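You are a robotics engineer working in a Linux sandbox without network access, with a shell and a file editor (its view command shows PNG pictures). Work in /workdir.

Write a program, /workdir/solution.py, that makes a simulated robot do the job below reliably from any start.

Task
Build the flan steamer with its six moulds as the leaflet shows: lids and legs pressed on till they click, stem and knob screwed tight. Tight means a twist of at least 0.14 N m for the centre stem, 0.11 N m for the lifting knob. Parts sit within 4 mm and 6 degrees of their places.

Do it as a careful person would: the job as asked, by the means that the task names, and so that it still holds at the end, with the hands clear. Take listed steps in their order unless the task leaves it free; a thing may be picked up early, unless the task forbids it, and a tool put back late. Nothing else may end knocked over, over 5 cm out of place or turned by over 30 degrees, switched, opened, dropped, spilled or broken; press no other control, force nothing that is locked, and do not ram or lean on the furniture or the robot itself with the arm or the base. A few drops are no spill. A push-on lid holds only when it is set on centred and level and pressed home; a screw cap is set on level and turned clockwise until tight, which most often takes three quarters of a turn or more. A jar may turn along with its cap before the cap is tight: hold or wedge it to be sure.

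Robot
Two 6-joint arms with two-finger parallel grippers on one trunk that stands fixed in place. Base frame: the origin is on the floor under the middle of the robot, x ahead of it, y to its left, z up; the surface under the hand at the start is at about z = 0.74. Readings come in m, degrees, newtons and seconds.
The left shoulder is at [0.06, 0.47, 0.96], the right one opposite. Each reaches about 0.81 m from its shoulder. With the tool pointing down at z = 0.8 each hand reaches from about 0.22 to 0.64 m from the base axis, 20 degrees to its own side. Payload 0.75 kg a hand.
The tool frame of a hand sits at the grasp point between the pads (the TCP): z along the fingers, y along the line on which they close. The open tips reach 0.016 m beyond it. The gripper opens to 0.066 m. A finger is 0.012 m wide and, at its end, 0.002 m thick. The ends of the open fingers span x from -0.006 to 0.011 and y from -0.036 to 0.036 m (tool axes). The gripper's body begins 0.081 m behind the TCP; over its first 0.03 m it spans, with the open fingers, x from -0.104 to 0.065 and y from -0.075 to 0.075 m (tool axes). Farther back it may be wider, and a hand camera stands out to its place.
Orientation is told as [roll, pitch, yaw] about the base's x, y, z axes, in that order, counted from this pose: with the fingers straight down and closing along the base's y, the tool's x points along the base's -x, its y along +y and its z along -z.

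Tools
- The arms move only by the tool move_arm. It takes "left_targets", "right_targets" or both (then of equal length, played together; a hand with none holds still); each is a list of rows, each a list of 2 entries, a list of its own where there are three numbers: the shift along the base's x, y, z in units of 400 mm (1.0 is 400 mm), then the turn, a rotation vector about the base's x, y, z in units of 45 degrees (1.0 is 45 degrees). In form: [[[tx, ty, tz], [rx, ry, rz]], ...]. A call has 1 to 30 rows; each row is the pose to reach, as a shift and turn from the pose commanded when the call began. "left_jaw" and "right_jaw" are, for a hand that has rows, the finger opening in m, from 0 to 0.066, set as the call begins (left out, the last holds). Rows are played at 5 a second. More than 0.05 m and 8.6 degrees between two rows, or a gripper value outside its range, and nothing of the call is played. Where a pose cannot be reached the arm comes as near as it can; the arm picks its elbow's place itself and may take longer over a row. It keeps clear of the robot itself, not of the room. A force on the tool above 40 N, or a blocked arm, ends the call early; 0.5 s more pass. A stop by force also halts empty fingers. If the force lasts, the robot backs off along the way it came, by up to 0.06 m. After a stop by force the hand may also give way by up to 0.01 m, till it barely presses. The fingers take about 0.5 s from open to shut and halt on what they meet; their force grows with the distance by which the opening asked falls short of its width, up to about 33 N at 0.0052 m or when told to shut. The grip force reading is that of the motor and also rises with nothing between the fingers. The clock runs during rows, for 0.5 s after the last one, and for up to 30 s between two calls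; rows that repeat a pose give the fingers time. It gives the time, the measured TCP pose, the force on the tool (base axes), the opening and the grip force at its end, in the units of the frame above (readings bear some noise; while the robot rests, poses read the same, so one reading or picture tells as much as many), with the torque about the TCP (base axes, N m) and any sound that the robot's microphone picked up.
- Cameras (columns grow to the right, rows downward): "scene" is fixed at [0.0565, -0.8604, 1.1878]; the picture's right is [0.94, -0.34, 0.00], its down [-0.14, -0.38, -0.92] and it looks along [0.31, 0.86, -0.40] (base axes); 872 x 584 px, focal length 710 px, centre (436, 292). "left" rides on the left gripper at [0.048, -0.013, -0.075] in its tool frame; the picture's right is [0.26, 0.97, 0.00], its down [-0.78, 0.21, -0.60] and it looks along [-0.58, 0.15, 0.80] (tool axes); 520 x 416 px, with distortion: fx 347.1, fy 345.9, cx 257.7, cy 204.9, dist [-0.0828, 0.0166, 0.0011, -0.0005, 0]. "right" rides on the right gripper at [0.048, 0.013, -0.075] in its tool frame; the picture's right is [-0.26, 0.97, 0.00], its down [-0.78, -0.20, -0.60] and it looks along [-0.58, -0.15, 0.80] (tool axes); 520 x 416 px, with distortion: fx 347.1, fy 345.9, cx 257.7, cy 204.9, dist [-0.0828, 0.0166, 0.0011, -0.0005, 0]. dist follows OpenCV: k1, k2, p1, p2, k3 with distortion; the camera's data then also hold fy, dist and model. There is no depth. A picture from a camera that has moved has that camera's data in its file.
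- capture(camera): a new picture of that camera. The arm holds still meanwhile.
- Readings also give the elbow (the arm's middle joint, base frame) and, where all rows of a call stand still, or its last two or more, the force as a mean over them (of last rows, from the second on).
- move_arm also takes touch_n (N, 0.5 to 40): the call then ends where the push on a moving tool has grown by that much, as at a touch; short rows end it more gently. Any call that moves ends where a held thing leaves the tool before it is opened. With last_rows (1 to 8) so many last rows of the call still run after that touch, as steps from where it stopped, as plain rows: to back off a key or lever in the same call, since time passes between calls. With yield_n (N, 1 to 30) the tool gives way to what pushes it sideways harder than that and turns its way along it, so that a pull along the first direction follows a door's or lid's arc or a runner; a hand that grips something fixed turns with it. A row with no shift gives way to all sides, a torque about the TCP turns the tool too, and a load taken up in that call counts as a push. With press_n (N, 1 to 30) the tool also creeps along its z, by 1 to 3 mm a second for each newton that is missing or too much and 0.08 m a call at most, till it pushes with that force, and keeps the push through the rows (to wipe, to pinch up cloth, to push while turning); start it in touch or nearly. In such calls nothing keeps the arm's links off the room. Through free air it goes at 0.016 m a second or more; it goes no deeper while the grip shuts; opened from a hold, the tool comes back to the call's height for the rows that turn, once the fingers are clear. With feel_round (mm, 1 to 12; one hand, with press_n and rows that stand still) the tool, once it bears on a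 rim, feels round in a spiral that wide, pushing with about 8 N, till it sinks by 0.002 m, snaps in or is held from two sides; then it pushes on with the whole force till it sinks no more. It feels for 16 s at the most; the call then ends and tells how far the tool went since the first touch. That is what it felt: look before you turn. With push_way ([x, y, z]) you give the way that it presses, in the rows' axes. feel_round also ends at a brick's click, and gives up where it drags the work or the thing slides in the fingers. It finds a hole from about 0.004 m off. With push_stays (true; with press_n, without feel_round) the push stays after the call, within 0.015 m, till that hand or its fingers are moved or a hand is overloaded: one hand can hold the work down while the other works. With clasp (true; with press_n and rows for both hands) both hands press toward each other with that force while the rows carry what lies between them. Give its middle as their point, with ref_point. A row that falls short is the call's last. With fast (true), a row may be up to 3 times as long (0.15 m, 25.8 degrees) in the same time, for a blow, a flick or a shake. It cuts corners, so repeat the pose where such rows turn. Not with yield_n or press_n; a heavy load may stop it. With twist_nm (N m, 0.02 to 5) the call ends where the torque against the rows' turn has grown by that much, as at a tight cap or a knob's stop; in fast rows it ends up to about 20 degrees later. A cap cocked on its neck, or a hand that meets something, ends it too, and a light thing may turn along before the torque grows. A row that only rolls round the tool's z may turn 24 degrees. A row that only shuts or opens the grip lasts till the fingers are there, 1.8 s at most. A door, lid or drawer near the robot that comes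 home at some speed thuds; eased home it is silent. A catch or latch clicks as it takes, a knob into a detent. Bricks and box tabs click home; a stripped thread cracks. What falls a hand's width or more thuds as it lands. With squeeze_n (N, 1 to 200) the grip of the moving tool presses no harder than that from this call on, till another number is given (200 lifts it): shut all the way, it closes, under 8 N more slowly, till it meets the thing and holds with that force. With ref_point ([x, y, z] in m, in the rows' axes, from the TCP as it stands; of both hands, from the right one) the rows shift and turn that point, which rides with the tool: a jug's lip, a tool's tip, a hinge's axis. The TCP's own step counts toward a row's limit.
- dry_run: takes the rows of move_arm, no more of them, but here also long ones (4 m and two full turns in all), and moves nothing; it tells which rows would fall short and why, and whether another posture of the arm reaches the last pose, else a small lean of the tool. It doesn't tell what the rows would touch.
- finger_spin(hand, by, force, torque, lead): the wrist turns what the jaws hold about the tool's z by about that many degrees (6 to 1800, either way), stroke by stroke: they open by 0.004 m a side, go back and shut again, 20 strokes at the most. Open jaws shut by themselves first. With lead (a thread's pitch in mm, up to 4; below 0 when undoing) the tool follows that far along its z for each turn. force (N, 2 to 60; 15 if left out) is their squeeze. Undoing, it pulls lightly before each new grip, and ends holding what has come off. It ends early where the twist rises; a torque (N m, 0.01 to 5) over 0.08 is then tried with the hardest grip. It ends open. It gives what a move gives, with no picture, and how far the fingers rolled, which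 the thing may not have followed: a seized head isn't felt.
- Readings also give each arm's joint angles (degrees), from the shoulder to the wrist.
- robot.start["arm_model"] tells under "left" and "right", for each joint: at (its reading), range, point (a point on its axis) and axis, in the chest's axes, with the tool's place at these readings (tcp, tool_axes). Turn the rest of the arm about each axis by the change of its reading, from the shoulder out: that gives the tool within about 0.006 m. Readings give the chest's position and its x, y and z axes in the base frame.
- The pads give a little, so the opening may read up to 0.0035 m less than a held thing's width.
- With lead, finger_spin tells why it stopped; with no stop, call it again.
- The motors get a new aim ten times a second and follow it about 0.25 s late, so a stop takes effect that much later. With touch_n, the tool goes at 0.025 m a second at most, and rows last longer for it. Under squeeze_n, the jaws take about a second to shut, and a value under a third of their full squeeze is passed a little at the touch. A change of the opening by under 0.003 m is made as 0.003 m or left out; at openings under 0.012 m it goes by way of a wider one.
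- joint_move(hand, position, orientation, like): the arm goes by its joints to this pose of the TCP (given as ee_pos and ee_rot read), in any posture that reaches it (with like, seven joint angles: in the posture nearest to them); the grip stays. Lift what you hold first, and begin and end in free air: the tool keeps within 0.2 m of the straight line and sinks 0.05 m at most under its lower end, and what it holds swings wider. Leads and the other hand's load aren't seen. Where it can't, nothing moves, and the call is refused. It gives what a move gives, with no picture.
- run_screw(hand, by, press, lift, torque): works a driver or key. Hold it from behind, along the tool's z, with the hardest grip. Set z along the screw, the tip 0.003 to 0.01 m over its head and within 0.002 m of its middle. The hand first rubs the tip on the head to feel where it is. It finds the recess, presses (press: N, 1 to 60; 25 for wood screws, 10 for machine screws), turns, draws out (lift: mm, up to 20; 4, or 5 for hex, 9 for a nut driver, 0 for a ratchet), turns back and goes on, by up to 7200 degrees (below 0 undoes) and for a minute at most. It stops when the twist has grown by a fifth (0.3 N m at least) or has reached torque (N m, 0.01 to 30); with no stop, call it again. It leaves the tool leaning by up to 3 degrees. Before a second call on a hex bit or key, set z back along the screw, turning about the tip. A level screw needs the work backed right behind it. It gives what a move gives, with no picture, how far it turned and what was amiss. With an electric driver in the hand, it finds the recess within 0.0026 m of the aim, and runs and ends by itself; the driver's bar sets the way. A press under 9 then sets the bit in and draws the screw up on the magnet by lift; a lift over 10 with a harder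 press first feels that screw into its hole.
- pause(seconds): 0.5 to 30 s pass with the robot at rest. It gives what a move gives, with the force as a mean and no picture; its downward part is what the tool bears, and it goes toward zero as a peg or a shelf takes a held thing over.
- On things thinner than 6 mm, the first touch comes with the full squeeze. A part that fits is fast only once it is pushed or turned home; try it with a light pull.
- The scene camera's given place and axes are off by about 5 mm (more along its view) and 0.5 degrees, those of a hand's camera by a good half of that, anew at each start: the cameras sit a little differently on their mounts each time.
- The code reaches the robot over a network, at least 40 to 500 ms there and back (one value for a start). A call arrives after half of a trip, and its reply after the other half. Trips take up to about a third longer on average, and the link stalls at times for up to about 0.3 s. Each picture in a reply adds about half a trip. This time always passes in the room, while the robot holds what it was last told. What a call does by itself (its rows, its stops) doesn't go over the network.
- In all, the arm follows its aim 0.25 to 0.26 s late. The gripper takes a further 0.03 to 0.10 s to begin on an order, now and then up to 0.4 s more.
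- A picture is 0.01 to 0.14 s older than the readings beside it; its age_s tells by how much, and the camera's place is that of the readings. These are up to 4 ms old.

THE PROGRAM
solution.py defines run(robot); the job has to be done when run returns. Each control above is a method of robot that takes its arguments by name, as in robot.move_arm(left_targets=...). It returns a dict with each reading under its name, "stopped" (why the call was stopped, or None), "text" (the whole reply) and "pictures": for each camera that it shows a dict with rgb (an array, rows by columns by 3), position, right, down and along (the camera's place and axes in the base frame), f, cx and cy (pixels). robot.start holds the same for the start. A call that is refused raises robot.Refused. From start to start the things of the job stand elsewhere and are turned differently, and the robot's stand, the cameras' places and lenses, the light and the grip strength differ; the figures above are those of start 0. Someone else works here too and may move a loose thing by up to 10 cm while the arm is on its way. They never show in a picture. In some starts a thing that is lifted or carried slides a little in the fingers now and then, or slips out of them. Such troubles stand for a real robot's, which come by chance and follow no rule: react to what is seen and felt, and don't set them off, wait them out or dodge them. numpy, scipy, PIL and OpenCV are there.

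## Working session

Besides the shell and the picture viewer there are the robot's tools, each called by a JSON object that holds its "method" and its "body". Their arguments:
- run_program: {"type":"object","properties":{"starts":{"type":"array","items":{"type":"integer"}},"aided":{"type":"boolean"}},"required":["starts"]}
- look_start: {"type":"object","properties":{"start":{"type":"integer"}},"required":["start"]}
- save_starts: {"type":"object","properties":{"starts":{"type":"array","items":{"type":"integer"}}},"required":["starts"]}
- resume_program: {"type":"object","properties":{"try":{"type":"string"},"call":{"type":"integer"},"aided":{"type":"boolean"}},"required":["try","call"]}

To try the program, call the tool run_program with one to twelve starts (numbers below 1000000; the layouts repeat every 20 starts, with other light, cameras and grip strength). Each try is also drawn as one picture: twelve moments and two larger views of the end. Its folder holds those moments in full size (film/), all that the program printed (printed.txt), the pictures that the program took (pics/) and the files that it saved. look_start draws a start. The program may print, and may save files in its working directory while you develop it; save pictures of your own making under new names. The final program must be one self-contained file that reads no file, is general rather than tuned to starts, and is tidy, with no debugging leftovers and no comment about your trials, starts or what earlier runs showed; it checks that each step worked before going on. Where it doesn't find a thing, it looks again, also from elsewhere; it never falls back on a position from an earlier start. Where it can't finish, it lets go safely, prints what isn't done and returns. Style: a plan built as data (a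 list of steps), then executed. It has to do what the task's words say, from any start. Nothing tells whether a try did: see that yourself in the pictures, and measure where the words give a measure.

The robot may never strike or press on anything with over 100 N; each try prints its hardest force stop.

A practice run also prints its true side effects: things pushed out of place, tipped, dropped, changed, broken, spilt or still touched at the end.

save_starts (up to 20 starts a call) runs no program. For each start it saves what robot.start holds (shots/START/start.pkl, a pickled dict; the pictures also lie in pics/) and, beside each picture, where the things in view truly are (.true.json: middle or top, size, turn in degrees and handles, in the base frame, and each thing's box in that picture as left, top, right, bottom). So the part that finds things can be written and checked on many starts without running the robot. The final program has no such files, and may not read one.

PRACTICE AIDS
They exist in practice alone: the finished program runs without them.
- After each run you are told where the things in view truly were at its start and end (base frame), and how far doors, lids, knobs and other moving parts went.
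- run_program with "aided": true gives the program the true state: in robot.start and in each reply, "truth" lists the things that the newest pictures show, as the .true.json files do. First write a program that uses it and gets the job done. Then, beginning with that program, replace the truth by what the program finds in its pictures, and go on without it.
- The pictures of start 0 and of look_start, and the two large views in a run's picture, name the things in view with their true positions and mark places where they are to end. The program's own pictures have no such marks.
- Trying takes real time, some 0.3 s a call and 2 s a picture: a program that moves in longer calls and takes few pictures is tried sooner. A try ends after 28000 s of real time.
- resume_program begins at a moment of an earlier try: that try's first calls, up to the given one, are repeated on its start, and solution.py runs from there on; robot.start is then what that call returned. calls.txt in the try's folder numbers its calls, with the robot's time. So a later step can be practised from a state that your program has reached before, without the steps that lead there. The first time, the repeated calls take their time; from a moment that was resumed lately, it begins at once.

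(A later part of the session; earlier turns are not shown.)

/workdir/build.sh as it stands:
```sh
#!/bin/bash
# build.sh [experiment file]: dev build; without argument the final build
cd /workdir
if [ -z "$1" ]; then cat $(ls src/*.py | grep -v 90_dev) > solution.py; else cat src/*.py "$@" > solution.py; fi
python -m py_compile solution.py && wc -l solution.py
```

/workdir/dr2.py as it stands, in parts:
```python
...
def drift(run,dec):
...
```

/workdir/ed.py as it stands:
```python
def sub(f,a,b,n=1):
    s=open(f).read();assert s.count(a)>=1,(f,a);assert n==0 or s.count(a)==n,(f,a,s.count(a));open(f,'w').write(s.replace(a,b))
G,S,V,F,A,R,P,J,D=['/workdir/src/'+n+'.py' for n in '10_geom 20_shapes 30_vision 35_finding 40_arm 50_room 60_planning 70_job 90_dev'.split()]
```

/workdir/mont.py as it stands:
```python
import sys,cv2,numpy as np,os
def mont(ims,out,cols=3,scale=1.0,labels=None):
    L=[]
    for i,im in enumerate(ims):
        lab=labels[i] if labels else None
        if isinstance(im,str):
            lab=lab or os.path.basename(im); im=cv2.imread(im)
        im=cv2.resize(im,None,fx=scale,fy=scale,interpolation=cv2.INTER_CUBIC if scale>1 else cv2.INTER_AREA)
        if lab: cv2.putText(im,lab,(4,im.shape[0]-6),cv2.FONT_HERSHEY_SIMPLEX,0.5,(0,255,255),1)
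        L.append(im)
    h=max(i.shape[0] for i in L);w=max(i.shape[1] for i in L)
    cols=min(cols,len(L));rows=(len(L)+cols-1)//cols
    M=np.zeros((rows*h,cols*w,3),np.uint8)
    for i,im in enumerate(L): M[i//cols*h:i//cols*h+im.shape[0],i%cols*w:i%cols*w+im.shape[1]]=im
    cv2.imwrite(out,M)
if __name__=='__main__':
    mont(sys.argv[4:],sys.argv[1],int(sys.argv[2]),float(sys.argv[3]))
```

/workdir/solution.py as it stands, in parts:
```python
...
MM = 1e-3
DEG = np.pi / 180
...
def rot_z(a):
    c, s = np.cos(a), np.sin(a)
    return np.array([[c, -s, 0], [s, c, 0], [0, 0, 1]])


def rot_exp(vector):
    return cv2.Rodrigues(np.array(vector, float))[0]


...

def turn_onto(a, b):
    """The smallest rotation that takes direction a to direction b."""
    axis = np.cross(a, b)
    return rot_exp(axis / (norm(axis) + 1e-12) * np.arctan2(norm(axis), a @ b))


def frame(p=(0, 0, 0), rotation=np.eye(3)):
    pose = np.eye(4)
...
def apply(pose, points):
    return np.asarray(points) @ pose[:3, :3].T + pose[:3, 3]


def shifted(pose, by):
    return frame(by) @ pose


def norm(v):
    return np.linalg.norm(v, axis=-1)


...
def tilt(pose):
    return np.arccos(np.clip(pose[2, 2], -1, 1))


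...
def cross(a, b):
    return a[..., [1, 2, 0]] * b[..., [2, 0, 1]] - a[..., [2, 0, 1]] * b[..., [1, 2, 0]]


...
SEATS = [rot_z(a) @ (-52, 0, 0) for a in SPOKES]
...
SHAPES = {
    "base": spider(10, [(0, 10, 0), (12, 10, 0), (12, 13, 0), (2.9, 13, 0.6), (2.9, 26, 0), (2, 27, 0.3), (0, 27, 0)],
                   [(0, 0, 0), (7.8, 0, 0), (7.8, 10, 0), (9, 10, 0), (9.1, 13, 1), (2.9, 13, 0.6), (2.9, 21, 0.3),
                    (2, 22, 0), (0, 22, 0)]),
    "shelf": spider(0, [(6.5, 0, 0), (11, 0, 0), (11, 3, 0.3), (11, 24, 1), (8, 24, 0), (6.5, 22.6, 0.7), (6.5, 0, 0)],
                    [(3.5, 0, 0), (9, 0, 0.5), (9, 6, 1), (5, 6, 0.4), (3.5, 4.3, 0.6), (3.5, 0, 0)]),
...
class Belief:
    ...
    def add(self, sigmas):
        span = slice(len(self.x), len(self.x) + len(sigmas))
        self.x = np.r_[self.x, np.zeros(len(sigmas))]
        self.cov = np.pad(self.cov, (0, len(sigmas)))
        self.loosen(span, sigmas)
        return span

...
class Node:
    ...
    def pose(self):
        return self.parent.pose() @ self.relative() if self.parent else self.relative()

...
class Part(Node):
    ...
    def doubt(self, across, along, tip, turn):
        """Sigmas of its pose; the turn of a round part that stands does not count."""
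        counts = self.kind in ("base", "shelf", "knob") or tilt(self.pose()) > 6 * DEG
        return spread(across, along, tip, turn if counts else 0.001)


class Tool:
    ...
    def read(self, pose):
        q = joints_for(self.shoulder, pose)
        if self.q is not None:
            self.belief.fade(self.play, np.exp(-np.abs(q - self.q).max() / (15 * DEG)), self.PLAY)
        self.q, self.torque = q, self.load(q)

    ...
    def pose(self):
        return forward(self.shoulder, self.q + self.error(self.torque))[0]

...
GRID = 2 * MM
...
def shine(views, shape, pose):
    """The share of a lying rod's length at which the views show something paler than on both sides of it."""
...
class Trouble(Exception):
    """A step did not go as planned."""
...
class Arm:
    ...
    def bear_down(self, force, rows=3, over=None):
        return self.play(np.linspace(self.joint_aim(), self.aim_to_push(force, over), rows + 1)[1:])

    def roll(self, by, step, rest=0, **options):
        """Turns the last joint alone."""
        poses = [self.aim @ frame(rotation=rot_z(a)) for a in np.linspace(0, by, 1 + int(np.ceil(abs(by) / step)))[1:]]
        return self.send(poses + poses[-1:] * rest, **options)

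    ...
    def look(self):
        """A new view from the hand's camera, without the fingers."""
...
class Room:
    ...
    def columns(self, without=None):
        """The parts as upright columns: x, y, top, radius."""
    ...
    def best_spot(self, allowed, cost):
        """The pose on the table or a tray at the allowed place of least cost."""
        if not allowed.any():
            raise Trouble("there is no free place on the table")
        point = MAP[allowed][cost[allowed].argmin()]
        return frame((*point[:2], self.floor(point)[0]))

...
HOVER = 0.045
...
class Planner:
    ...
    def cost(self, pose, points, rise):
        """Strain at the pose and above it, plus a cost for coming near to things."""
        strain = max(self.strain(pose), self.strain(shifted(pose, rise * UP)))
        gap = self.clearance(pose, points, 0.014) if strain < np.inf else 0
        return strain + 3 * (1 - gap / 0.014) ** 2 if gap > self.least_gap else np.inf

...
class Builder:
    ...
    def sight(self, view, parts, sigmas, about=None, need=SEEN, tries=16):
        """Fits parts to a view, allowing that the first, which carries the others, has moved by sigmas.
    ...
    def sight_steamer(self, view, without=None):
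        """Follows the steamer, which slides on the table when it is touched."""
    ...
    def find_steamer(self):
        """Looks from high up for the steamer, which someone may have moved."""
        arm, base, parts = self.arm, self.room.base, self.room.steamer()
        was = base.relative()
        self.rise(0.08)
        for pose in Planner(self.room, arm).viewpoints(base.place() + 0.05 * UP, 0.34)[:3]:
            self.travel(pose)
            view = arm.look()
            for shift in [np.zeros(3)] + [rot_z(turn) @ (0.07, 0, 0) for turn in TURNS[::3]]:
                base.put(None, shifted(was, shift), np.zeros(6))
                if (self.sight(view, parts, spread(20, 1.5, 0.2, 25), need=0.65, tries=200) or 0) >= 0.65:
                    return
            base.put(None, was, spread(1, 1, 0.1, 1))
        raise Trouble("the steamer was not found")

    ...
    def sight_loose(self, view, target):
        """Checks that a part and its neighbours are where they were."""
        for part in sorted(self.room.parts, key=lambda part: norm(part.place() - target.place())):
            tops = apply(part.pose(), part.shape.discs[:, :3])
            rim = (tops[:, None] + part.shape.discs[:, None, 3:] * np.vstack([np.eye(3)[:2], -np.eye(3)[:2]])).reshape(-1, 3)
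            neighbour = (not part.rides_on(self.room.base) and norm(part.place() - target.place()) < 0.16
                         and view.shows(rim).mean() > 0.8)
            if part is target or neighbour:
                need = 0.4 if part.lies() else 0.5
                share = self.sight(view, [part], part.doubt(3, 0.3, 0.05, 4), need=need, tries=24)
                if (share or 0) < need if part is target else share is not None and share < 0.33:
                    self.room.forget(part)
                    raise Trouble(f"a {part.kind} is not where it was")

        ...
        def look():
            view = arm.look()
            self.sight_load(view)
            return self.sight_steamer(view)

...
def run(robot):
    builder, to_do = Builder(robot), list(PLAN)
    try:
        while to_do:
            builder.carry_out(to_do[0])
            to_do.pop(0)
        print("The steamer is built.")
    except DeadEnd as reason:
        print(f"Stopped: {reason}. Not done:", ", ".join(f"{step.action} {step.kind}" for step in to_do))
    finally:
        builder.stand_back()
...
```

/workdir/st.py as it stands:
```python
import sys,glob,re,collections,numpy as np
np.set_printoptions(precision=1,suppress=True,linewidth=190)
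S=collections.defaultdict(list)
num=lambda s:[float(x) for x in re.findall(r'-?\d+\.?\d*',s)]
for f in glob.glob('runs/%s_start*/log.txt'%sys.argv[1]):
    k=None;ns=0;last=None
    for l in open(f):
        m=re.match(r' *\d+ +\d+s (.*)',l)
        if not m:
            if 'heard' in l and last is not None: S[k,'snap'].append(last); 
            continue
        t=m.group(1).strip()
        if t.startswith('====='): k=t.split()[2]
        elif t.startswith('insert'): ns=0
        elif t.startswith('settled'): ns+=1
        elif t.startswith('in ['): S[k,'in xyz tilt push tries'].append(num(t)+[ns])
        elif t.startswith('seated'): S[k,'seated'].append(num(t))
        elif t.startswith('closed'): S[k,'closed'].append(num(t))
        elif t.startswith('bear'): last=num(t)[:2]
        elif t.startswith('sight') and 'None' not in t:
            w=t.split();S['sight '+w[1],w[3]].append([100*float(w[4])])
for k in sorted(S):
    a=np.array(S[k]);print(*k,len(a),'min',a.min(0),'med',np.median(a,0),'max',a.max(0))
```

View /workdir/runs/040_start109/film.png

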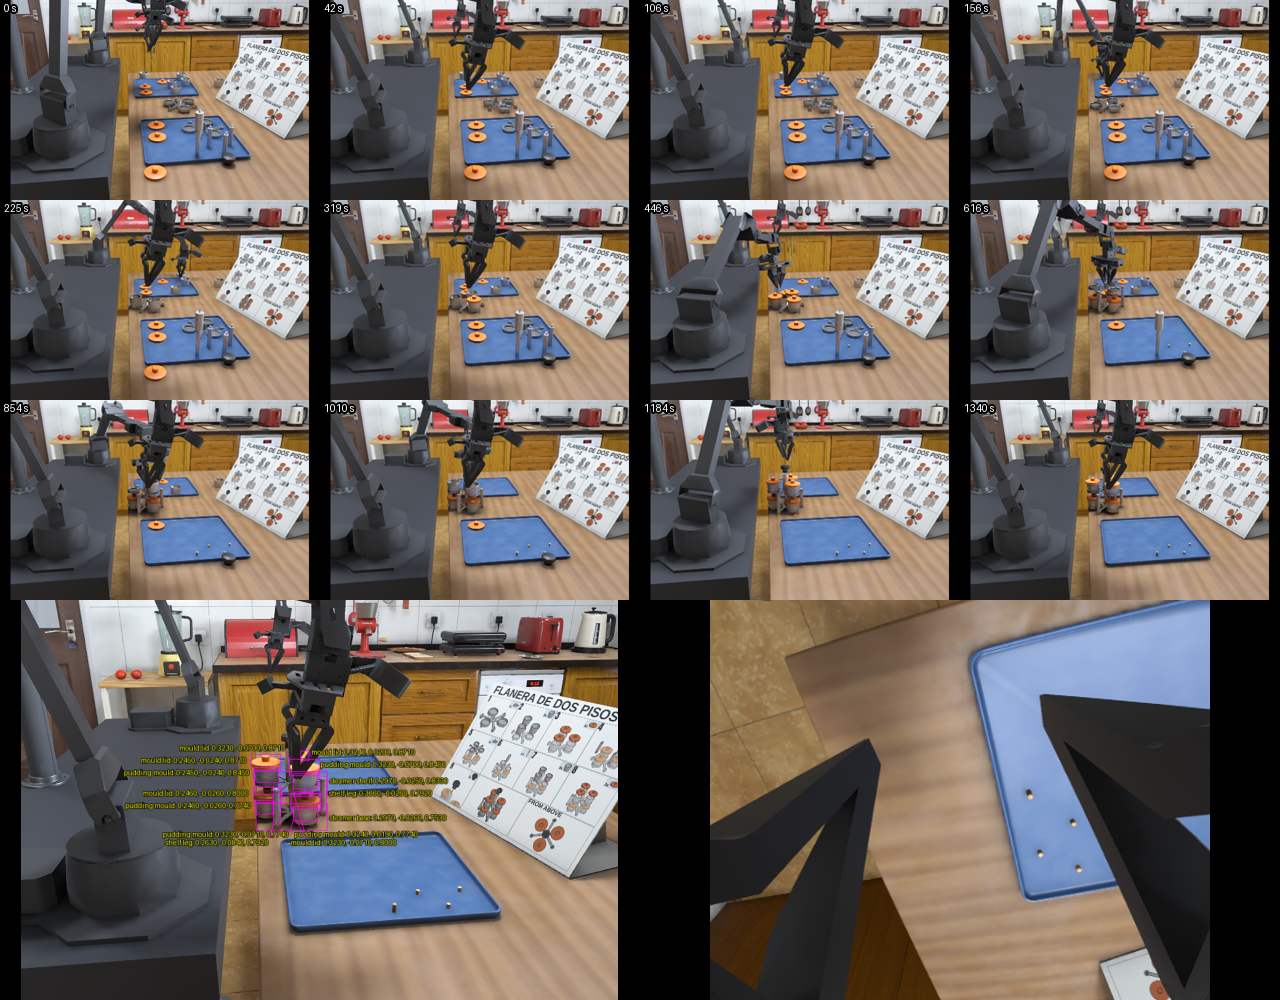

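```bash
cd /workdir && grep -l "===== survey" runs/0[2-4]*/log.txt | wc -l; grep -c crack runs/*/log.txt | grep -v ":0"; for f in runs/0[2-4]*/log.txt; do case $f in runs/03[5-9]*) continue;; esac; grep -H -B3 "left the tool" $f | grep -v sight | cut -c6-130; done; cat ex/drop.py; cat u2.py
```

```text
62
028_start14/log.txt-  44  103s   settled [-0.1  0.3 -1.2] q [47 63 41 -2 68 -7]
028_start14/log.txt-  45  104s   closed 4.9
028_start14/log.txt:  #49 move_arm STOP stopped in row 5 (right hand): the held thing left the tool; the commanded pose is no
029_start29/log.txt- 270  549s   settled [-0.9  0.1 -0.8] q [ 27  41  86  -1  52 -18]
029_start29/log.txt- 271  551s   closed 21.1
029_start29/log.txt:  #272 move_arm STOP stopped in row 5 (right hand): the held thing left the tool; the commanded pose is n
029_start38/log.txt- 313  676s   settled [-0.7 -0.5 -0.7] q [ 28  64  41   6  67 -17]
029_start38/log.txt- 314  677s   closed 21.1
029_start38/log.txt- 318  694s  insert [402.8  42.9 821.5] yaw 46 lean 13
029_start38/log.txt:  #319 move_arm STOP stopped in row 1 (right hand): the held thing left the tool; the commanded pose is n
031_start58/log.txt- 685 1563s   settled [-0.  -1.  -0.3] q [ 22  11 116   6  36  -9]
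031_start58/log.txt- 686 1565s   closed 22.4
031_start58/log.txt- 687 1567s  insert [405.4  42.4 754. ] yaw 30 lean 20
031_start58/log.txt:  #688 move_arm STOP stopped in row 6 (right hand): the held thing left the tool; the commanded pose is n
034_start64/log.txt- 338  568s   settled [0.3 0.3 0.2] q [13 22 97  2 60  0]
034_start64/log.txt- 339  570s   closed 22.2
034_start64/log.txt- 340  571s  insert [357.3 -21.9 753.8] yaw 15 lean -0
034_start64/log.txt:  #341 move_arm STOP stopped in row 4 (right hand): the held thing left the tool; the commanded pose is n
034_start98/log.txt- 342  557s   settled [0.8 0.4 0.9] q [ 29  64  40   5  67 -17]
034_start98/log.txt- 343  558s   closed 21.0
034_start98/log.txt:  #347 move_arm STOP stopped in row 5 (right hand): the held thing left the tool; the commanded pose is n
040_start109/log.txt- 468  912s   settled [-0.3 -0.2  0.3] q [-21  64  45   4  36 -13]
040_start109/log.txt- 469  914s   closed 51.3
040_start109/log.txt- 470  916s  insert [322.   22.4 826. ] yaw -15 lean 36
040_start109/log.txt:  #471 move_arm STOP stopped in row 6 (left hand): the held thing left the tool; the commanded pose is n
# ---- experiment: let the rod fall now and then
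class X: kind='stem'; ways=[]
_insert=Builder.insert
def insert(b,slot):
    arm=b.arm;part=arm.load
    if part.kind==X.kind and X.ways:
        way,tip,up=X.ways.pop(0);say('DROP toward',way,tip,up)
        piv=frame(arm.pose()[:3,3]);arm.go(shifted(piv@frame(rotation=rot_exp(rot_z(way*DEG)[:,1]*tip*DEG))@inverse(piv)@arm.pose(),up*MM*UP),.01,free=False)
        arm.set_jaw(.066,6);arm.go(shifted(arm.pose(),.02*UP),free=False);arm.set_jaw(0)
        raise Trouble('a part slipped out')
    return _insert(b,slot)
Builder.insert=insert
from dev import *
import re
kind=sys.argv[1]
def one(run):
    L=open(run+'/log.txt').read();m=re.search(r'(\d+) +\d+s ===== put_on '+kind,L)
    if not m: return run
    Dev.saving=False;b=load_state('%s/state%s.pkl'%(run,m.group(1)),Recorder(type('R',(),{'start':0,'Refused':Exception})()));room=b.room
    step=[s for s in PLAN if s.kind==kind][0];slots=b.open_slots(step);part=room.loose(kind)[0];p0=part.place();out=[];t=time.time()
    b.in_work=part
    for o in room.loose(kind)[1:]: o.kind='x'
    for yaw in range(0,360,30):
        pose=frame(p0+(-.01,.01,0))@lying(part.shape,yaw*DEG)@frame(part.shape.height/2*UP)
        part.put(None,pose,np.zeros(6));g=room.gaps(part)
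        if on_map(g,apply(pose,part.shape.discs[:,:3])).min()<.012: out.append('-');continue
        s=''
        try:
            for k in range(4):
                arm,part,grip,place=b.next_move(kind,slots)
                if place in slots: break
                arm.tool.read(hand_pose(arm,*REST));Planner(room,arm).route(shifted(part.pose()@grip,HOVER*UP),.04)
                arm.tool.read(shifted(part.pose()@grip,.025*UP));part.put(arm.tool,inverse(grip),np.zeros(6));arm.load=part;b.arm=arm
                try:
                    turn=b.turn_for(place.pose());r=Planner(room,arm,part).route(shifted(place.pose()@turn@grip,.025*UP),.024)
                    Q=np.array([joints_for(arm.shoulder,x) for x in r])/DEG
                finally: arm.load=None
                part.put(None,place.pose()@turn,np.zeros(6));s+='%s%.0f'%('L' if part.lies() else 'S',(180-tilt(grip)/DEG)*np.sign(-grip[2,0]))+('!' if np.abs(np.diff(Q,axis=0)).max()>20 else '')
            else: s+='LOOP'
        except Trouble as e: s+='X(%s)'%str(e)[9:20]
        out.append(s)
    return run[5:]+' %s %.0fs '%(mm(p0[:2]).astype(int),time.time()-t)+' '.join(out)
if __name__=='__main__':
    from multiprocessing import Pool
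    R={int(r.split('start')[1])%20:r for r in sorted(glob.glob('runs/029_*')+glob.glob('runs/03[14]_*')) if not r.endswith('77')}
    for o in Pool(2).imap(one,[R[k] for k in sorted(R)][:int(sys.argv[2])]): print(o,flush=True)
```

```bash
cd /workdir && python - <<'EOF'
import glob,re,collections
C=collections.defaultdict(list)
for f in sorted(glob.glob('runs/03[14]_*/log.txt')+glob.glob('runs/040_*/log.txt')):
    for part in open(f).read().split('===== ')[1:]:
        if part.startswith('tighten'):
            V=collections.OrderedDict()
            for n,v in re.findall(r'(\d+) +\d+s +sight base \d+ \S+ (\S+)',part): V[n]=max(V.get(n,0),0 if v=='None' else float(v))
            for i,v in enumerate(V.values()): C[part.split()[1],i==0].append(v)
import numpy as np
for k,v in C.items(): print(k,len(v),np.percentile(v,[0,2,10,50]).round(2))
EOF
python st.py 040 | cut -c1-200; ./build.sh; python -m pyflakes solution.py 2>&1 | head; awk 'length>120' solution.py | wc -l; awk 'length>125' solution.py | wc -l
python - <<'EOF'
import ast,re,collections
s=open('/workdir/solution.py').read();t=ast.parse(s)
names=set()
for n in ast.walk(t):
    if isinstance(n,(ast.FunctionDef,ast.ClassDef)): names.add(n.name)
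    if isinstance(n,ast.Name) and isinstance(n.ctx,ast.Store): names.add(n.id)
    if isinstance(n,ast.Attribute) and isinstance(n.ctx,ast.Store): names.add(n.attr)
    if isinstance(n,ast.arg): names.add(n.arg)
print('once:',[n for n in names if len(re.findall(r'\b'+n+r'\b',s))<2])
for f in ast.walk(t):
    if isinstance(f,ast.FunctionDef):
        st={n.id for n in ast.walk(f) if isinstance(n,ast.Name) and isinstance(n.ctx,ast.Store)}|{a.arg for a in f.args.args}
        ld={n.id for n in ast.walk(f) if isinstance(n,ast.Name) and isinstance(n.ctx,ast.Load)}
        u=st-ld-{'_','self'}
        if u: print(f.name,u)
EOF
```

```text
('stem', True) 34 [0.67 0.67 0.68 0.74]
('stem', False) 136 [0.58 0.6  0.7  0.74]
('knob', True) 33 [0.69 0.69 0.72 0.77]
('knob', False) 198 [0.62 0.64 0.67 0.71]
base closed 12 min [4.9] med [5.] max [5.1]
knob closed 96 min [38.4] med [38.5] max [38.8]
knob in xyz tilt push tries 12 min [-1.1 -0.9  5.9  0.1  2.8  1. ] med [-0.5 -0.5  6.5  0.3 10.4  1. ] max [-0.  -0.2  7.2  0.7 16.6  2. ]
knob seated 12 min [-1.2 -0.8  0.3] med [-0.5  0.2  0.8] max [0.2 0.8 1.2]
leg closed 50 min [4.3] med [12.4] max [12.6]
leg in xyz tilt push tries 36 min [-1.3 -2.  -0.7  0.  -3.   1. ] med [0.  0.1 1.7 0.2 0.1 1. ] max [ 1.1  1.9  2.6  0.5 10.7  1. ]
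leg snap 36 min [6.  8.1] med [12.  16.9] max [27.  27.2]
lid closed 72 min [15.8] med [16.2] max [16.6]
lid in xyz tilt push tries 72 min [-1.2 -1.4 -0.2  0.   0.2  1. ] med [0.1 0.1 1.1 0.2 6.8 1. ] max [ 1.2  1.4  2.5  1.8 11.4  1. ]
lid snap 72 min [6.  9.2] med [15.  17.3] max [24.  25.5]
mould closed 73 min [50.3] med [51.9] max [53.]
mould in xyz tilt push tries 72 min [-1.4 -2.  -1.3  0.  -3.4  1. ] med [ 0.2 -0.5 -0.3  0.2  1.6  1. ] max [ 1.9  1.8  3.1  0.7 10.3  1. ]
mould seated 72 min [-0.6 -0.6 -0.9] med [ 0.1  0.  -0.4] max [ 0.8  0.6 -0.1]
shelf closed 12 min [20.9] med [21.1] max [21.6]
shelf in xyz tilt push tries 12 min [-0.6 -0.7  0.5  0.1 -4.3  1. ] med [-0.2 -0.1  0.7  0.2  3.9  1. ] max [ 0.7  0.6  1.3  0.6 11.   1. ]
shelf seated 12 min [-0.4 -0.6  0.1] med [-0.1  0.2  0.7] max [0.5 0.7 0.9]
sight base s0.1 12 min [70.] med [73.5] max [80.]
sight base s0.7 12 min [71.] med [81.5] max [88.]
sight base s2.0 940 min [19.] med [79.] max [93.]
sight base s20.0 2 min [9.] med [23.] max [37.]
sight base s3.0 25 min [3.] med [85.] max [90.]
sight base s7.0 2 min [41.] med [42.] max [43.]
sight knob s0.0 12 min [72.] med [79.] max [84.]
sight knob s0.1 38 min [33.] med [67.5] max [76.]
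sight knob s0.4 84 min [69.] med [75.] max [87.]
sight knob s0.7 12 min [68.] med [71.5] max [83.]
sight knob s2.5 1 min [74.] med [74.] max [74.]
sight knob s3.0 25 min [20.] med [72.] max [85.]
sight leg s0.1 108 min [16.] med [69.5] max [84.]
sight leg s0.7 36 min [56.] med [76.] max [91.]
sight leg s1.0 8 min [25.] med [34.5] max [46.]
sight leg s2.5 13 min [18.] med [40.] max [69.]
sight leg s3.0 63 min [-8.] med [72.] max [90.]
sight lid s0.1 216 min [48.] med [74.] max [84.]
sight lid s0.7 72 min [73.] med [83.] max [91.]
sight lid s3.0 76 min [5.] med [84.5] max [97.]
sight mould s0.0 72 min [79.] med [91.] max [97.]
sight mould s0.1 216 min [28.] med [84.] max [94.]
sight mould s0.7 73 min [74.] med [87.] max [96.]
sight mould s2.5 1 min [86.] med [86.] max [86.]
sight mould s3.0 104 min [1.] med [96.] max [100.]
sight shelf s0.0 12 min [74.] med [80.5] max [86.]
sight shelf s0.1 36 min [26.] med [79.] max [85.]
sight shelf s0.7 12 min [77.] med [83.5] max [87.]
sight shelf s3.0 13 min [81.] med [85.] max [88.]
sight stem s0.0 12 min [53.] med [66.5] max [82.]
sight stem s0.1 60 min [46.] med [64.] max [73.]
sight stem s0.4 60 min [50.] med [65.5] max [78.]
sight stem s0.7 12 min [67.] med [75.] max [84.]
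sight stem s2.5 8 min [6.] med [55.5] max [62.]
sight stem s3.0 23 min [55.] med [79.] max [87.]
stem closed 72 min [22.2] med [22.4] max [23.]
stem in xyz tilt push tries 12 min [-0.9 -1.3  2.6  0.1 -1.3  2. ] med [ 0.2 -0.2  3.8  0.2  5.7  2. ] max [ 1.8  1.7  4.4  0.6 12.4  2. ]
stem seated 12 min [-0.4 -0.2 -0.4] med [0.2 0.2 0.5] max [0.4 0.4 0.9]
1919 solution.py
python3.13: No module named pyflakes
14
4
once: ['turn_onto']
survey {'step'}
set_up {'step'}
tighten {'stroke'}
```

```bash
cd /workdir && grep -H -B7 -A6 "s20.0" runs/040_*/log.txt | cut -c10-140; grep -H -B5 -A3 "leg 1 s1.0" runs/040_*/log.txt | cut -c10-140
```

```text
start102/log.txt- 426  762s   closed 51.4
start102/log.txt- 427  763s  insert [387.9 -89.1 825. ] yaw -45 lean 25
start102/log.txt- 430  769s    sight mould 1 s0.1 0.82 [20.5  0.1 40.7]
start102/log.txt- 430  769s    sight base 12 s2.0 0.64 [360.3 -43.9 739.4]
start102/log.txt- 432  771s    sight mould 1 s0.1 0.88 [20.6  0.1 40.6]
start102/log.txt- 432  771s    sight base 12 s2.0 0.54 [360.3 -43.9 739.4]
start102/log.txt- 432  771s    sight base 12 s7.0 0.43 [360.3 -43.9 739.4]
start102/log.txt: 432  771s    sight base 12 s20.0 0.37 [360.3 -43.9 739.4]
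start102/log.txt- 432  771s   settled [-0.3  0.2  1.1] q [-58  49  50  -2  56   1]
start102/log.txt- 433  782s   sunk [ 0.4  0.5 -0.8] push 2.2
start102/log.txt- 434  782s    sight mould 1 s0.1 0.89 [20.6  0.1 40.7]
start102/log.txt- 434  782s    sight base 12 s2.0 0.19 [360.3 -43.9 739.4]
start102/log.txt- 434  782s    sight base 12 s7.0 0.41 [360.3 -43.9 739.4]
start102/log.txt: 434  782s    sight base 12 s20.0 0.09 [360.3 -43.9 739.4]
start102/log.txt- 435  790s   in [ 0.6 -0.6 -0.6] tilt 0.2 push 2.4
start102/log.txt- 439  794s    sight base 12 s2.0 0.76 [359.7 -42.1 739.5]
start102/log.txt- 439  794s    sight mould 1 s0.0 0.93 [ 26.7 -45.7   3.3]
start102/log.txt- 439  794s   seated [ 0.8 -0.4 -0.3]
start102/log.txt- 439  794s take mould left [573. 100. 744.] yaw -30 lean 16 
start102/log.txt- 441  799s    sight mould 1 s3.0 0.93 [573.1 100.  744.1]
start105/log.txt- 258  455s   settled [-0.1 -0.5  0.3] q [62 29 95  1 54  0]
start105/log.txt- 259  462s   sunk [-0.8 -1.  -1. ] push 2.1
start105/log.txt- 260  462s    sight leg 1 s0.1 0.48 [ 3.  -0.6 66.6]
start105/log.txt- 260  462s    sight leg 1 s3.0 0.54 [ 3.  -0.6 66.6]
start105/log.txt- 260  462s    sight leg 1 s2.5 0.56 [ 3.  -0.6 66.6]
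start105/log.txt: 260  462s    sight leg 1 s1.0 0.46 [-4.2 -0.7 85.5]
start105/log.txt: 260  462s    sight leg 1 s1.0 0.40 [-3.3 -0.8 89.6]
start105/log.txt: 260  462s    sight leg 1 s1.0 0.43 [-5.1 -0.8 86.6]
start105/log.txt: 260  462s    sight leg 1 s1.0 0.44 [-1.4 -0.7 86. ]
start105/log.txt- 260  462s    sight base 9 s2.0 0.77 [300.8 -20.4 738. ]
start105/log.txt- 261  469s   in [-0.4 -0.7  1.3] tilt 0.2 push 6.6
start105/log.txt- 262  470s    bear 6 push 13.0 [268.3 -77.1 818.7]

start106/log.txt- 258  451s   closed 12.5
start106/log.txt- 259  452s  insert [322.5  39.5 752.2] yaw -0 lean -0
start106/log.txt- 262  459s    sight leg 1 s0.1 0.16 [ 2.3  0.1 66.5]
start106/log.txt- 262  459s    sight leg 1 s3.0 0.20 [ 2.3  0.1 66.5]
start106/log.txt- 262  459s    sight leg 1 s2.5 0.34 [ 2.3  0.1 66.5]
start106/log.txt: 262  459s    sight leg 1 s1.0 0.25 [-3.7  0.1 84. ]
start106/log.txt: 262  459s    sight leg 1 s1.0 0.29 [-4.6  0.1 86.3]
start106/log.txt: 262  459s    sight leg 1 s1.0 0.25 [-1.3  0.1 73.1]
start106/log.txt: 262  459s    sight leg 1 s1.0 0.29 [-2.7  0.1 79.3]
start106/log.txt- 262  459s    sight base 8 s2.0 0.82 [359.7 -18.5 739. ]
start106/log.txt- 264  466s    sight leg 1 s0.1 0.65 [ 2.5  0.2 66.7]
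start106/log.txt- 264  466s    sight base 8 s2.0 0.82 [359.9 -18.6 739.1]
```

```bash
cd /workdir && python mont.py tmp/m.png 3 1 runs/040_start102/v0430.jpg runs/040_start102/v0432.jpg runs/040_start102/v0434.jpg runs/040_start106/v0262.jpg runs/040_start106/v0264.jpg runs/040_start105/v0260.jpg
```

```text
(no output)
```

View /workdir/tmp/m.png

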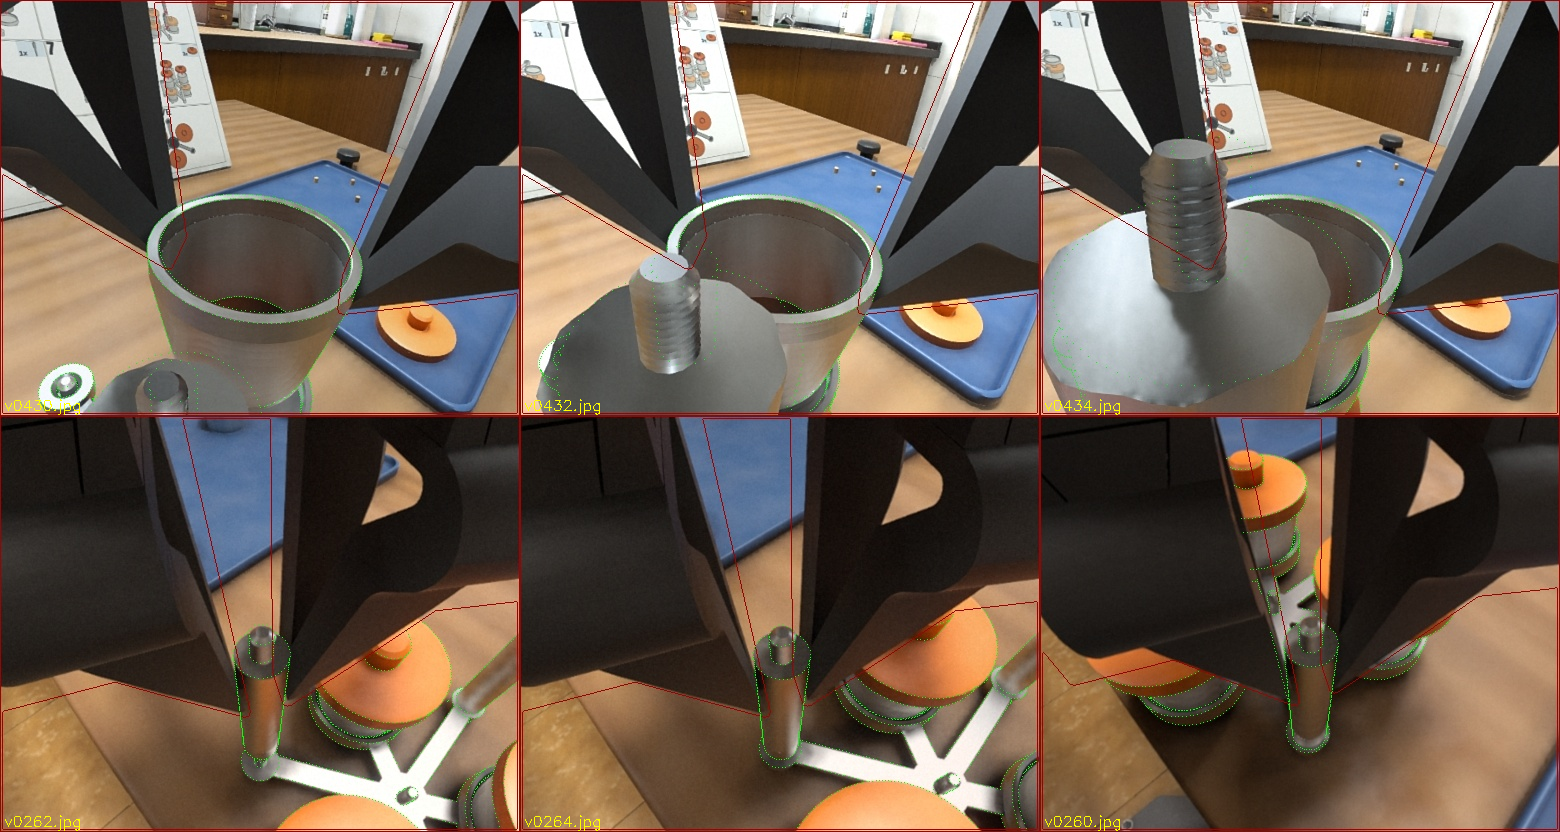

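```bash
cd /workdir && awk 'length>120 {print FILENAME": "$0}' src/[1-7]*.py; grep -n "#" solution.py | grep -v "# ----" | cut -c1-170
```

```text
src/30_vision.py:         masses = [(0.5, points[2], 2), (0.8, points[3], 3), (0.9, apply(pose, (-0.01, 0, -0.1)), 6), (weight, pose[:3, 3], 3)]
src/35_finding.py: SEAT = Shape([(0, 0, [(0, 7, 0), (26, 7, 0.4), (26.1, 17, 1), (24, 17, 0), (23, 16, 0.4), (23, 10.6, 0.7), (0, 10.6, 0)])])
src/35_finding.py:         scores = sum(np.roll(seats, -np.round((rot_z(turn) @ seat)[:2] * MM / GRID).astype(int), (0, 1)) for seat in SEATS) / 3
src/35_finding.py:     found = sorted(cv2.findContours(mask, cv2.RETR_EXTERNAL, cv2.CHAIN_APPROX_NONE)[0], key=cv2.contourArea, reverse=True)
src/35_finding.py:         found.append((sum(side.max() for side in votes), middle + np.array([(a, b), (a, -d), (-c, -d), (-c, b)]) @ axes.T))
src/40_arm.py:             lead = np.select([way > 0, way < 0], [high, low], np.clip(bias, 0.75 * low + 0.25 * high, 0.25 * low + 0.75 * high))
src/50_room.py:         return [pose for _, pose in found[:40] if tilt(pose) < 60 * DEG or shine(views, SHAPES[kind], pose) > 0.55][:count]
src/50_room.py:         candidates, across, tries, least = (self.fallen_candidates, 5, 100, 0.42) if fallen else (self.candidates, 3, 12, 0.52)
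src/60_planning.py:     points += [(x, y, z) for i, x in enumerate(np.linspace(-104, 65, 12)) for j, y in enumerate(np.linspace(-75, 75, 11))
src/60_planning.py:     columns = columns[(columns[:, :3] + reach > points.min(0)).all(1) & (columns[:, :2] - reach < points.max(0)[:2]).all(1)]
src/60_planning.py:                     best = min(best, (there[k] + self.cost(pose @ grip, points, HOVER), grip), key=lambda entry: entry[0])
src/70_job.py:             rim = (tops[:, None] + part.shape.discs[:, None, 3:] * np.vstack([np.eye(3)[:2], -np.eye(3)[:2]])).reshape(-1, 3)
src/70_job.py:             if arm.clicks or arm.push > most or drift[2] < -10 * MM or not arm.bear_down(force, 2, shifted(start, pull)):
src/70_job.py:         spot = room.best_spot(allowed, np.maximum(right + 0.03, left) + 3 * np.maximum(np.minimum(left, right) - 0.55, 0))
251:RODS = ("stem", "leg")  # these may lean or lie after a fall
253:# Corners of the near and the far finger as the right camera sees them, in mm from the pad's plane:
254:# the first four are its outline round the tip, the rest its mount.
750:HEAVY = 1.4  # load on the shoulder, in kg m, that it lifts with ease
884:            # Under a heavy load the shoulder jams if its aim runs far ahead.
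984:        self.pins = []  # where the rods stood on their tray
1138:    height: float  # middle of the pads' contact on the part's axis
1139:    depth: float  # how far the fingertips reach past it
1140:    lowest: float  # the fingertips stay above this height of the part
1141:    width: float  # opening when it is held
1142:    opening: float  # opening to take it and to let it go
1143:    entries: tuple = (0,)  # heights over its place at which it must find its way in
1144:    rest: float = 0  # height over its place at which it lies before it is pressed or screwed
1145:    stir: float = 1  # radius of the circles in which it feels for its way in
1146:    grip_turns: int = 24  # turns in which it can be taken
1147:    place_turns: int = 24  # turns in which it fits its place
1148:    easy_lean: float = 15  # lean of the hand, in degrees, that does it little harm
1149:    press: float = 37  # the most that it is pushed with to make it click, in N as read
1150:    weight: float = 0.06  # as the joints feel it, in kg
1165:STAND_EDGE = (0.165, 0.845)  # x and z of the upper front edge of the robot's own stand
1326:# Poses of the left hand, mirrored for the right, that look over the table from above everything on it:
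1327:# x, y, z, yaw and lean.
1331:SEEN = 0.55  # share of a part's outline that must lie on edges of the picture
1332:SLIDE = np.array([3 * MM, 0.3 * MM, 4 * MM, 0.3 * DEG, 6 * DEG, 0])  # how far a part may move between the pads
1334:TOUCH = 6  # the least push, in N as read, that is more than the joints' friction
1885:    action: str  # the method of Builder that does it
1887:    carrier: str = None  # the kind of part that it goes on
1888:    places: list = ()  # its places on each such part, in mm
1890:    twist: float = 0.0  # in N m
```

```bash
cd /workdir && python - <<'EOF'
from ed import *
sub(G,'''def turn_onto(a, b):
    """The smallest rotation that takes direction a to direction b."""
    axis = np.cross(a, b)
    return rot_exp(axis / (norm(axis) + 1e-12) * np.arctan2(norm(axis), a @ b))


''','')
sub(V,"(0.9, apply(pose, (-0.01, 0, -0.1)), 6), (weight, pose[:3, 3], 3)]","(0.9, apply(pose, (-0.01, 0, -0.1)), 6),\n                  (weight, pose[:3, 3], 3)]")
sub(F,"(23, 16, 0.4), (23, 10.6, 0.7), (0, 10.6, 0)])])","(23, 16, 0.4), (23, 10.6, 0.7),\n                      (0, 10.6, 0)])])")
sub(F,"        scores = sum(np.roll(seats, -np.round((rot_z(turn) @ seat)[:2] * MM / GRID).astype(int), (0, 1)) for seat in SEATS) / 3\n",
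"        offsets = [np.round((rot_z(turn) @ seat)[:2] * MM / GRID).astype(int) for seat in SEATS]\n        scores = sum(np.roll(seats, -offset, (0, 1)) for offset in offsets) / 3\n")
sub(F,"    found = sorted(cv2.findContours(mask, cv2.RETR_EXTERNAL, cv2.CHAIN_APPROX_NONE)[0], key=cv2.contourArea, reverse=True)\n",
"    contours, _ = cv2.findContours(mask, cv2.RETR_EXTERNAL, cv2.CHAIN_APPROX_NONE)\n    found = sorted(contours, key=cv2.contourArea, reverse=True)\n")
sub(F,"        found.append((sum(side.max() for side in votes), middle + np.array([(a, b), (a, -d), (-c, -d), (-c, b)]) @ axes.T))\n",
"        corners = middle + np.array([(a, b), (a, -d), (-c, -d), (-c, b)]) @ axes.T\n        found.append((sum(side.max() for side in votes), corners))\n")
sub(A,"            lead = np.select([way > 0, way < 0], [high, low], np.clip(bias, 0.75 * low + 0.25 * high, 0.25 * low + 0.75 * high))\n",
"            still = np.clip(bias, 0.75 * low + 0.25 * high, 0.25 * low + 0.75 * high)\n            lead = np.select([way > 0, way < 0], [high, low], still)\n")
sub(R,"        return [pose for _, pose in found[:40] if tilt(pose) < 60 * DEG or shine(views, SHAPES[kind], pose) > 0.55][:count]\n",
"        return [pose for _, pose in found[:40]\n                if tilt(pose) < 60 * DEG or shine(views, SHAPES[kind], pose) > 0.55][:count]\n")
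sub(R,"        candidates, across, tries, least = (self.fallen_candidates, 5, 100, 0.42) if fallen else (self.candidates, 3, 12, 0.52)\n",
"        candidates = self.fallen_candidates if fallen else self.candidates\n        across, tries, least = (5, 100, 0.42) if fallen else (3, 12, 0.52)\n")
sub(P,"    points += [(x, y, z) for i, x in enumerate(np.linspace(-104, 65, 12)) for j, y in enumerate(np.linspace(-75, 75, 11))\n",
"    points += [(x, y, z) for i, x in enumerate(np.linspace(-104, 65, 12))\n               for j, y in enumerate(np.linspace(-75, 75, 11))\n")
sub(P,"    columns = columns[(columns[:, :3] + reach > points.min(0)).all(1) & (columns[:, :2] - reach < points.max(0)[:2]).all(1)]\n",
"    columns = columns[(columns[:, :3] + reach > points.min(0)).all(1)\n                      & (columns[:, :2] - reach < points.max(0)[:2]).all(1)]\n")
sub(P,"                    best = min(best, (there[k] + self.cost(pose @ grip, points, HOVER), grip), key=lambda entry: entry[0])\n",
"                    cost = there[k] + self.cost(pose @ grip, points, HOVER)\n                    best = (cost, grip) if cost < best[0] else best\n")
sub(J,'''            tops = apply(part.pose(), part.shape.discs[:, :3])
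            rim = (tops[:, None] + part.shape.discs[:, None, 3:] * np.vstack([np.eye(3)[:2], -np.eye(3)[:2]])).reshape(-1, 3)
''','''            tops, ways = apply(part.pose(), part.shape.discs[:, :3]), np.vstack([np.eye(3)[:2], -np.eye(3)[:2]])
            rim = (tops[:, None] + part.shape.discs[:, None, 3:] * ways).reshape(-1, 3)
''')
sub(J,"            if arm.clicks or arm.push > most or drift[2] < -10 * MM or not arm.bear_down(force, 2, shifted(start, pull)):\n",
"            enough = arm.clicks or arm.push > most or drift[2] < -10 * MM\n            if enough or not arm.bear_down(force, 2, shifted(start, pull)):\n")
sub(J,"        spot = room.best_spot(allowed, np.maximum(right + 0.03, left) + 3 * np.maximum(np.minimum(left, right) - 0.55, 0))\n",
"        too_far = np.maximum(np.minimum(left, right) - 0.55, 0)\n        spot = room.best_spot(allowed, np.maximum(right + 0.03, left) + 3 * too_far)\n")
sub(J,'''            view = arm.look()
            self.sight_steamer(view, part)
            self.sight(view, [part], part.doubt(0.4, 0.7, 0.3, 6), need=0.5)
''','''            view = arm.look()
            if not self.sight_steamer(view, part) and stroke == 0:
                self.find_steamer()
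                raise Trouble("the steamer was not where it had been")
            self.sight(view, [part], part.doubt(0.4, 0.7, 0.3, 6), need=0.5)
''')
sub(J,"    except DeadEnd as reason:\n        print(f\"Stopped","    except Exception as reason:\n        print(f\"Stopped")
EOF
./build.sh; awk 'length>120' solution.py | wc -l; tail -20 solution.py; python - <<'EOF'
import re
s=open('/workdir/solution.py').read()
print(len(re.findall(r'\n\n\n\n',s)),len(re.findall(r'[^\n]\n\n?# -----',s)),len(re.findall(r' +\n',s)),re.findall(r'open\(|truth|pickle|\bos\.|Dev\b',s))
EOF
```

```text
1928 solution.py
0
    Step("put_on", "stem", "base", [14.4 * UP]),
    Step("tighten", "stem", "base", [14.4 * UP], twist=0.14),
    Step("put_on", "mould", "shelf", [seat + 3.6 * UP for seat in SEATS]),
    Step("put_on", "lid", "mould", [36 * UP], click=True),
    Step("put_on", "knob", "stem", [147 * UP]),
    Step("tighten", "knob", "stem", [147 * UP], twist=0.11),
]


def run(robot):
    builder, to_do = Builder(robot), list(PLAN)
    try:
        while to_do:
            builder.carry_out(to_do[0])
            to_do.pop(0)
        print("The steamer is built.")
    except Exception as reason:
        print(f"Stopped: {reason}. Not done:", ", ".join(f"{step.action} {step.kind}" for step in to_do))
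    finally:
        builder.stand_back()
1 0 0 []
```

```bash
cd /workdir && python - <<'EOF'
s=open('solution.py').read();i=s.index('\n\n\n\n');print(repr(s[i-60:i+60]))
EOF
cat p1.py; grep -h -B3 -A3 "is not where it was" runs/03[14]_*/log.txt runs/040_*/log.txt runs/029_*/log.txt | grep -E "take|SEARCH|not where" | cut -c1-100 | head -70
```

```text
'lief.cov = belief.cov - (gain + gain.T) / 2\n    return share\n\n\n\n\n# -----------------------------------------------------'
"""Offline planner test on the 20 layouts."""
from dev import *
import io,contextlib
class Fake:
    def __init__(s,n): s.start=pickle.load(open('shots/%d/start.pkl'%n,'rb'))
def go(n):
  with contextlib.redirect_stdout(io.StringIO()) as o:
    T=truth(n);b=Builder(Fake(n));room=b.room;dice=np.random.default_rng(n)
    off=max([t[1] for t in T if t[0]=='leg'],key=lambda p:p[0])-(.509,-.379,0);off[2]=0
    box=lambda x0,x1,y0,y1:np.array([((np.array([x,y,0])+off-MAP[0,0])/GRID)[1::-1] for x,y in((x0,y0),(x1,y0),(x1,y1),(x0,y1))]).round().astype(np.int32)
    trays=[box(.225,.55,.095,.385),box(.225,.55,-.46,-.165)]
    room.in_tray=depth_inside(trays);room.in_table=depth_inside([cv2.convexHull(np.vstack(trays))[:,0]])
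    room.leaflet=frame(off+(.62,-.04,.74)),.205
    for k,c,yaw in T:
        k={'lifting knob':'knob','centre stem':'stem'}.get(k,k)
        p=next((p for p in room.lost if p.kind==k),None)
        if p is None: continue
        p.put(None,frame((*c[:2],room.floor(c)[0]),rot_z((yaw+90)*DEG)),np.zeros(6));room.lost.remove(p);room.parts.append(p)
    print('L%d'%n,'lost',[p.kind for p in room.lost],end=' ')
    for a in b.arms:
        a.camera.local=inverse(a.reading)@picture_pose(a.robot.start['pictures'][a.hand])
        def follow(poses,a=a,**k):
            for p in poses:
                if a.tool.reading_for(p)[2]<25*DEG: print('!reach',end=' ')
            a.reading=poses[-1];a.tool.read(poses[-1]);a.width=a.width
        a.follow=follow;a.set_jaw=lambda w,rows=2,a=a:setattr(a,'width',w);follow([hand_pose(a,*REST)])
    def take(part,grip):
        a=b.arm;b.travel(shifted(part.pose()@grip,HOVER*UP),HOLDS[part.kind].opening*MM);a.go(part.pose()@grip)
        print(part.kind[:2]+a.hand[0].upper()+grip_text(part,grip).split()[-1],end=' ')
        part.put(a.tool,inverse(a.pose())@part.pose(),np.zeros(6));a.load=part;b.rise(.025)
    def put(slot):
        a=b.arm;part=a.load;turn=b.turn_for(slot.pose());slot=Slot(slot.carrier,slot.local@turn)
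        g=slot.pose()@inverse(part.relative());b.travel(shifted(g,(HOLDS[part.kind].entries[0]+22)*MM*UP));a.go(g)
        part.put(slot.carrier,slot.local,np.zeros(6));a.load=None;b.rise(.035)
    b.take=take;b.set_down=lambda spot:(print('down',(spot[:2,3]/MM).round().astype(int),end=' '),put(Slot(None,spot)))
    t0=time.time()
    try:
        b.set_up(None)
        for step in PLAN:
            if step.action=='put_on':
                while slots:=b.open_slots(step): put(b.fetch(step.kind,slots))
            if step.action=='tighten':
                p=[p for p in room.parts if p.kind==step.kind][0]
                print('q3',[int(a.tool.reading_for(frame(p.place())@grip_pose(HOLDS[p.kind],0,0,0))[2]/DEG) for a in b.arms],end=' ')
    except Exception as e: print('FAIL',repr(e),traceback.format_exc()[-300:] if not isinstance(e,Trouble) else '',end=' ')
    print('%.0fs'%(time.time()-t0),end='')
  return o.getvalue()
if __name__=='__main__':
    from multiprocessing import Pool
    for o in Pool(2).imap(go,[int(x) for x in sys.argv[1:]] or range(20)): print(o)
  39   99s take base left [492.5   3.  740. ] yaw -46 lean 16
set_up base: a base is not where it was
  44  109s SEARCH base [492.5   3.  740. ]
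  47  113s take base left [562.9   9.9 740. ] yaw -45 lean 30
  38   73s take base right [531.3  -0.6 739.9] yaw 48 lean 25
set_up base: a base is not where it was
  43  114s SEARCH base [531.3  -0.6 739.9]
  47  126s take base left [578.9  45.4 740. ] yaw -43 lean 25
set_up base: a base is not where it was
  68  184s SEARCH base [360.2 -18.7 740. ]
  71  194s take base right [358.7 -20.1 739.9] yaw 53 lean -0
 154  275s take lid left [266.2 286.4 744.1] yaw -15 lean -0
put_on lid: a lid is not where it was
 159  282s SEARCH lid [266.2 286.4 744.1]
 162  287s take lid left [328.2 274.7 744.1] yaw -30 lean 0
 530  932s take lid left [317.9 150.6 744.1] yaw -15 lean -0
put_on lid: a lid is not where it was
 534  939s SEARCH lid [317.9 150.6 744.1]
 537  943s take lid left [375.4 150.2 744. ] yaw -45 lean 0
 160  331s take lid right [ 374.6 -352.9  744.1] yaw 15 lean -0
put_on lid: a lid is not where it was
 164  338s SEARCH lid [ 374.6 -352.9  744.1]
 167  342s take lid right [ 381.4 -432.1  744. ] yaw 60 lean 0
set_up base: a base is not where it was
  59  169s SEARCH base [408.2  39.5 740. ]
  62  174s take base left [406.2  42.4 740.2] yaw -36 lean 0
 100  197s take mould left [473.8 180.8 744. ] yaw -30 lean 0
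put_on mould: a mould is not where it was
 104  204s SEARCH mould [473.8 180.8 744. ]
 106  206s take mould left [526.8 226.3 744. ] yaw -0 lean 0
 392  739s take mould left [529.3 252.6 743.9] yaw -30 lean 8
put_on mould: a mould is not where it was
 397  749s SEARCH mould [529.3 252.6 743.9]
 399  752s take mould left [485.2 335.7 743.9] yaw -15 lean 8
set_up base: a base is not where it was
  59  152s SEARCH base [405.9  40.4 740. ]
  62  157s take base left [405.7  42.6 740.2] yaw -36 lean 0
set_up base: a base is not where it was
  67  166s SEARCH base [405.7  42.6 740.2]
  70  170s take base left [477.1  73.5 740.1] yaw -37 lean 0
set_up base: a base is not where it was
  59  137s SEARCH base [406.7  39.7 740. ]
  62  141s take base left [406.9  42.2 740.1] yaw -36 lean 0
 171  384s take lid right [ 321.6 -303.9  744.1] yaw 30 lean -0 
put_on lid: a lid is not where it was
 175  392s SEARCH lid [ 321.6 -303.9  744.1]
 178  397s take lid right [ 352.4 -387.9  744. ] yaw 150 lean -8 
 413  868s take mould left [553.5 415.  740. ] yaw -0 lean 4 
put_on mould: a mould is not where it was
 417  880s SEARCH mould [553.5 415.  740. ]
 419  883s take mould left [514.1 489.9 740. ] yaw 0 lean 4 
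  82  167s take mould left [451.1 228.3 744. ] yaw -30 lean 0 
put_on mould: a mould is not where it was
  86  174s SEARCH mould [451.1 228.3 744. ]
  88  177s take mould left [471.8 288.8 744. ] yaw -0 lean 0 
 471  820s take lid right [ 378.  -202.2  744. ] yaw 45 lean -0 
put_on lid: a knob is not where it was
 476  828s SEARCH knob [ 423.  -275.7  744.7]
 481  836s take lid right [ 377.7 -203.   743.9] yaw 45 lean 0 
  38   67s take base right [502.4 -10.3 740. ] yaw 56 lean 16 
set_up base: a base is not where it was
  43  106s SEARCH base [502.4 -10.3 740. ]
  46  110s take base right [417.4 -30.5 740. ] yaw 55 lean 0 
 144  306s take lid left [310.  243.7 744.1] yaw -45 lean -0
put_on lid: a lid is not where it was
 149  315s SEARCH lid [310.  243.7 744.1]
 152  319s take lid left [312.3 305.7 744.1] yaw -30 lean 0
set_up base: a base is not where it was
  60  168s SEARCH base [404.6  41.2 740. ]
  63  174s take base left [404.   43.7 740.2] yaw -33 lean 0
```

```bash
cd /workdir && python - <<'EOF'
s=open('src/30_vision.py').read();open('src/30_vision.py','w').write(s.rstrip('\n')+'\n')
EOF
./build.sh && mkdir -p old/v41 && cp src/*.py solution.py old/v41/
```

```text
1926 solution.py
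```

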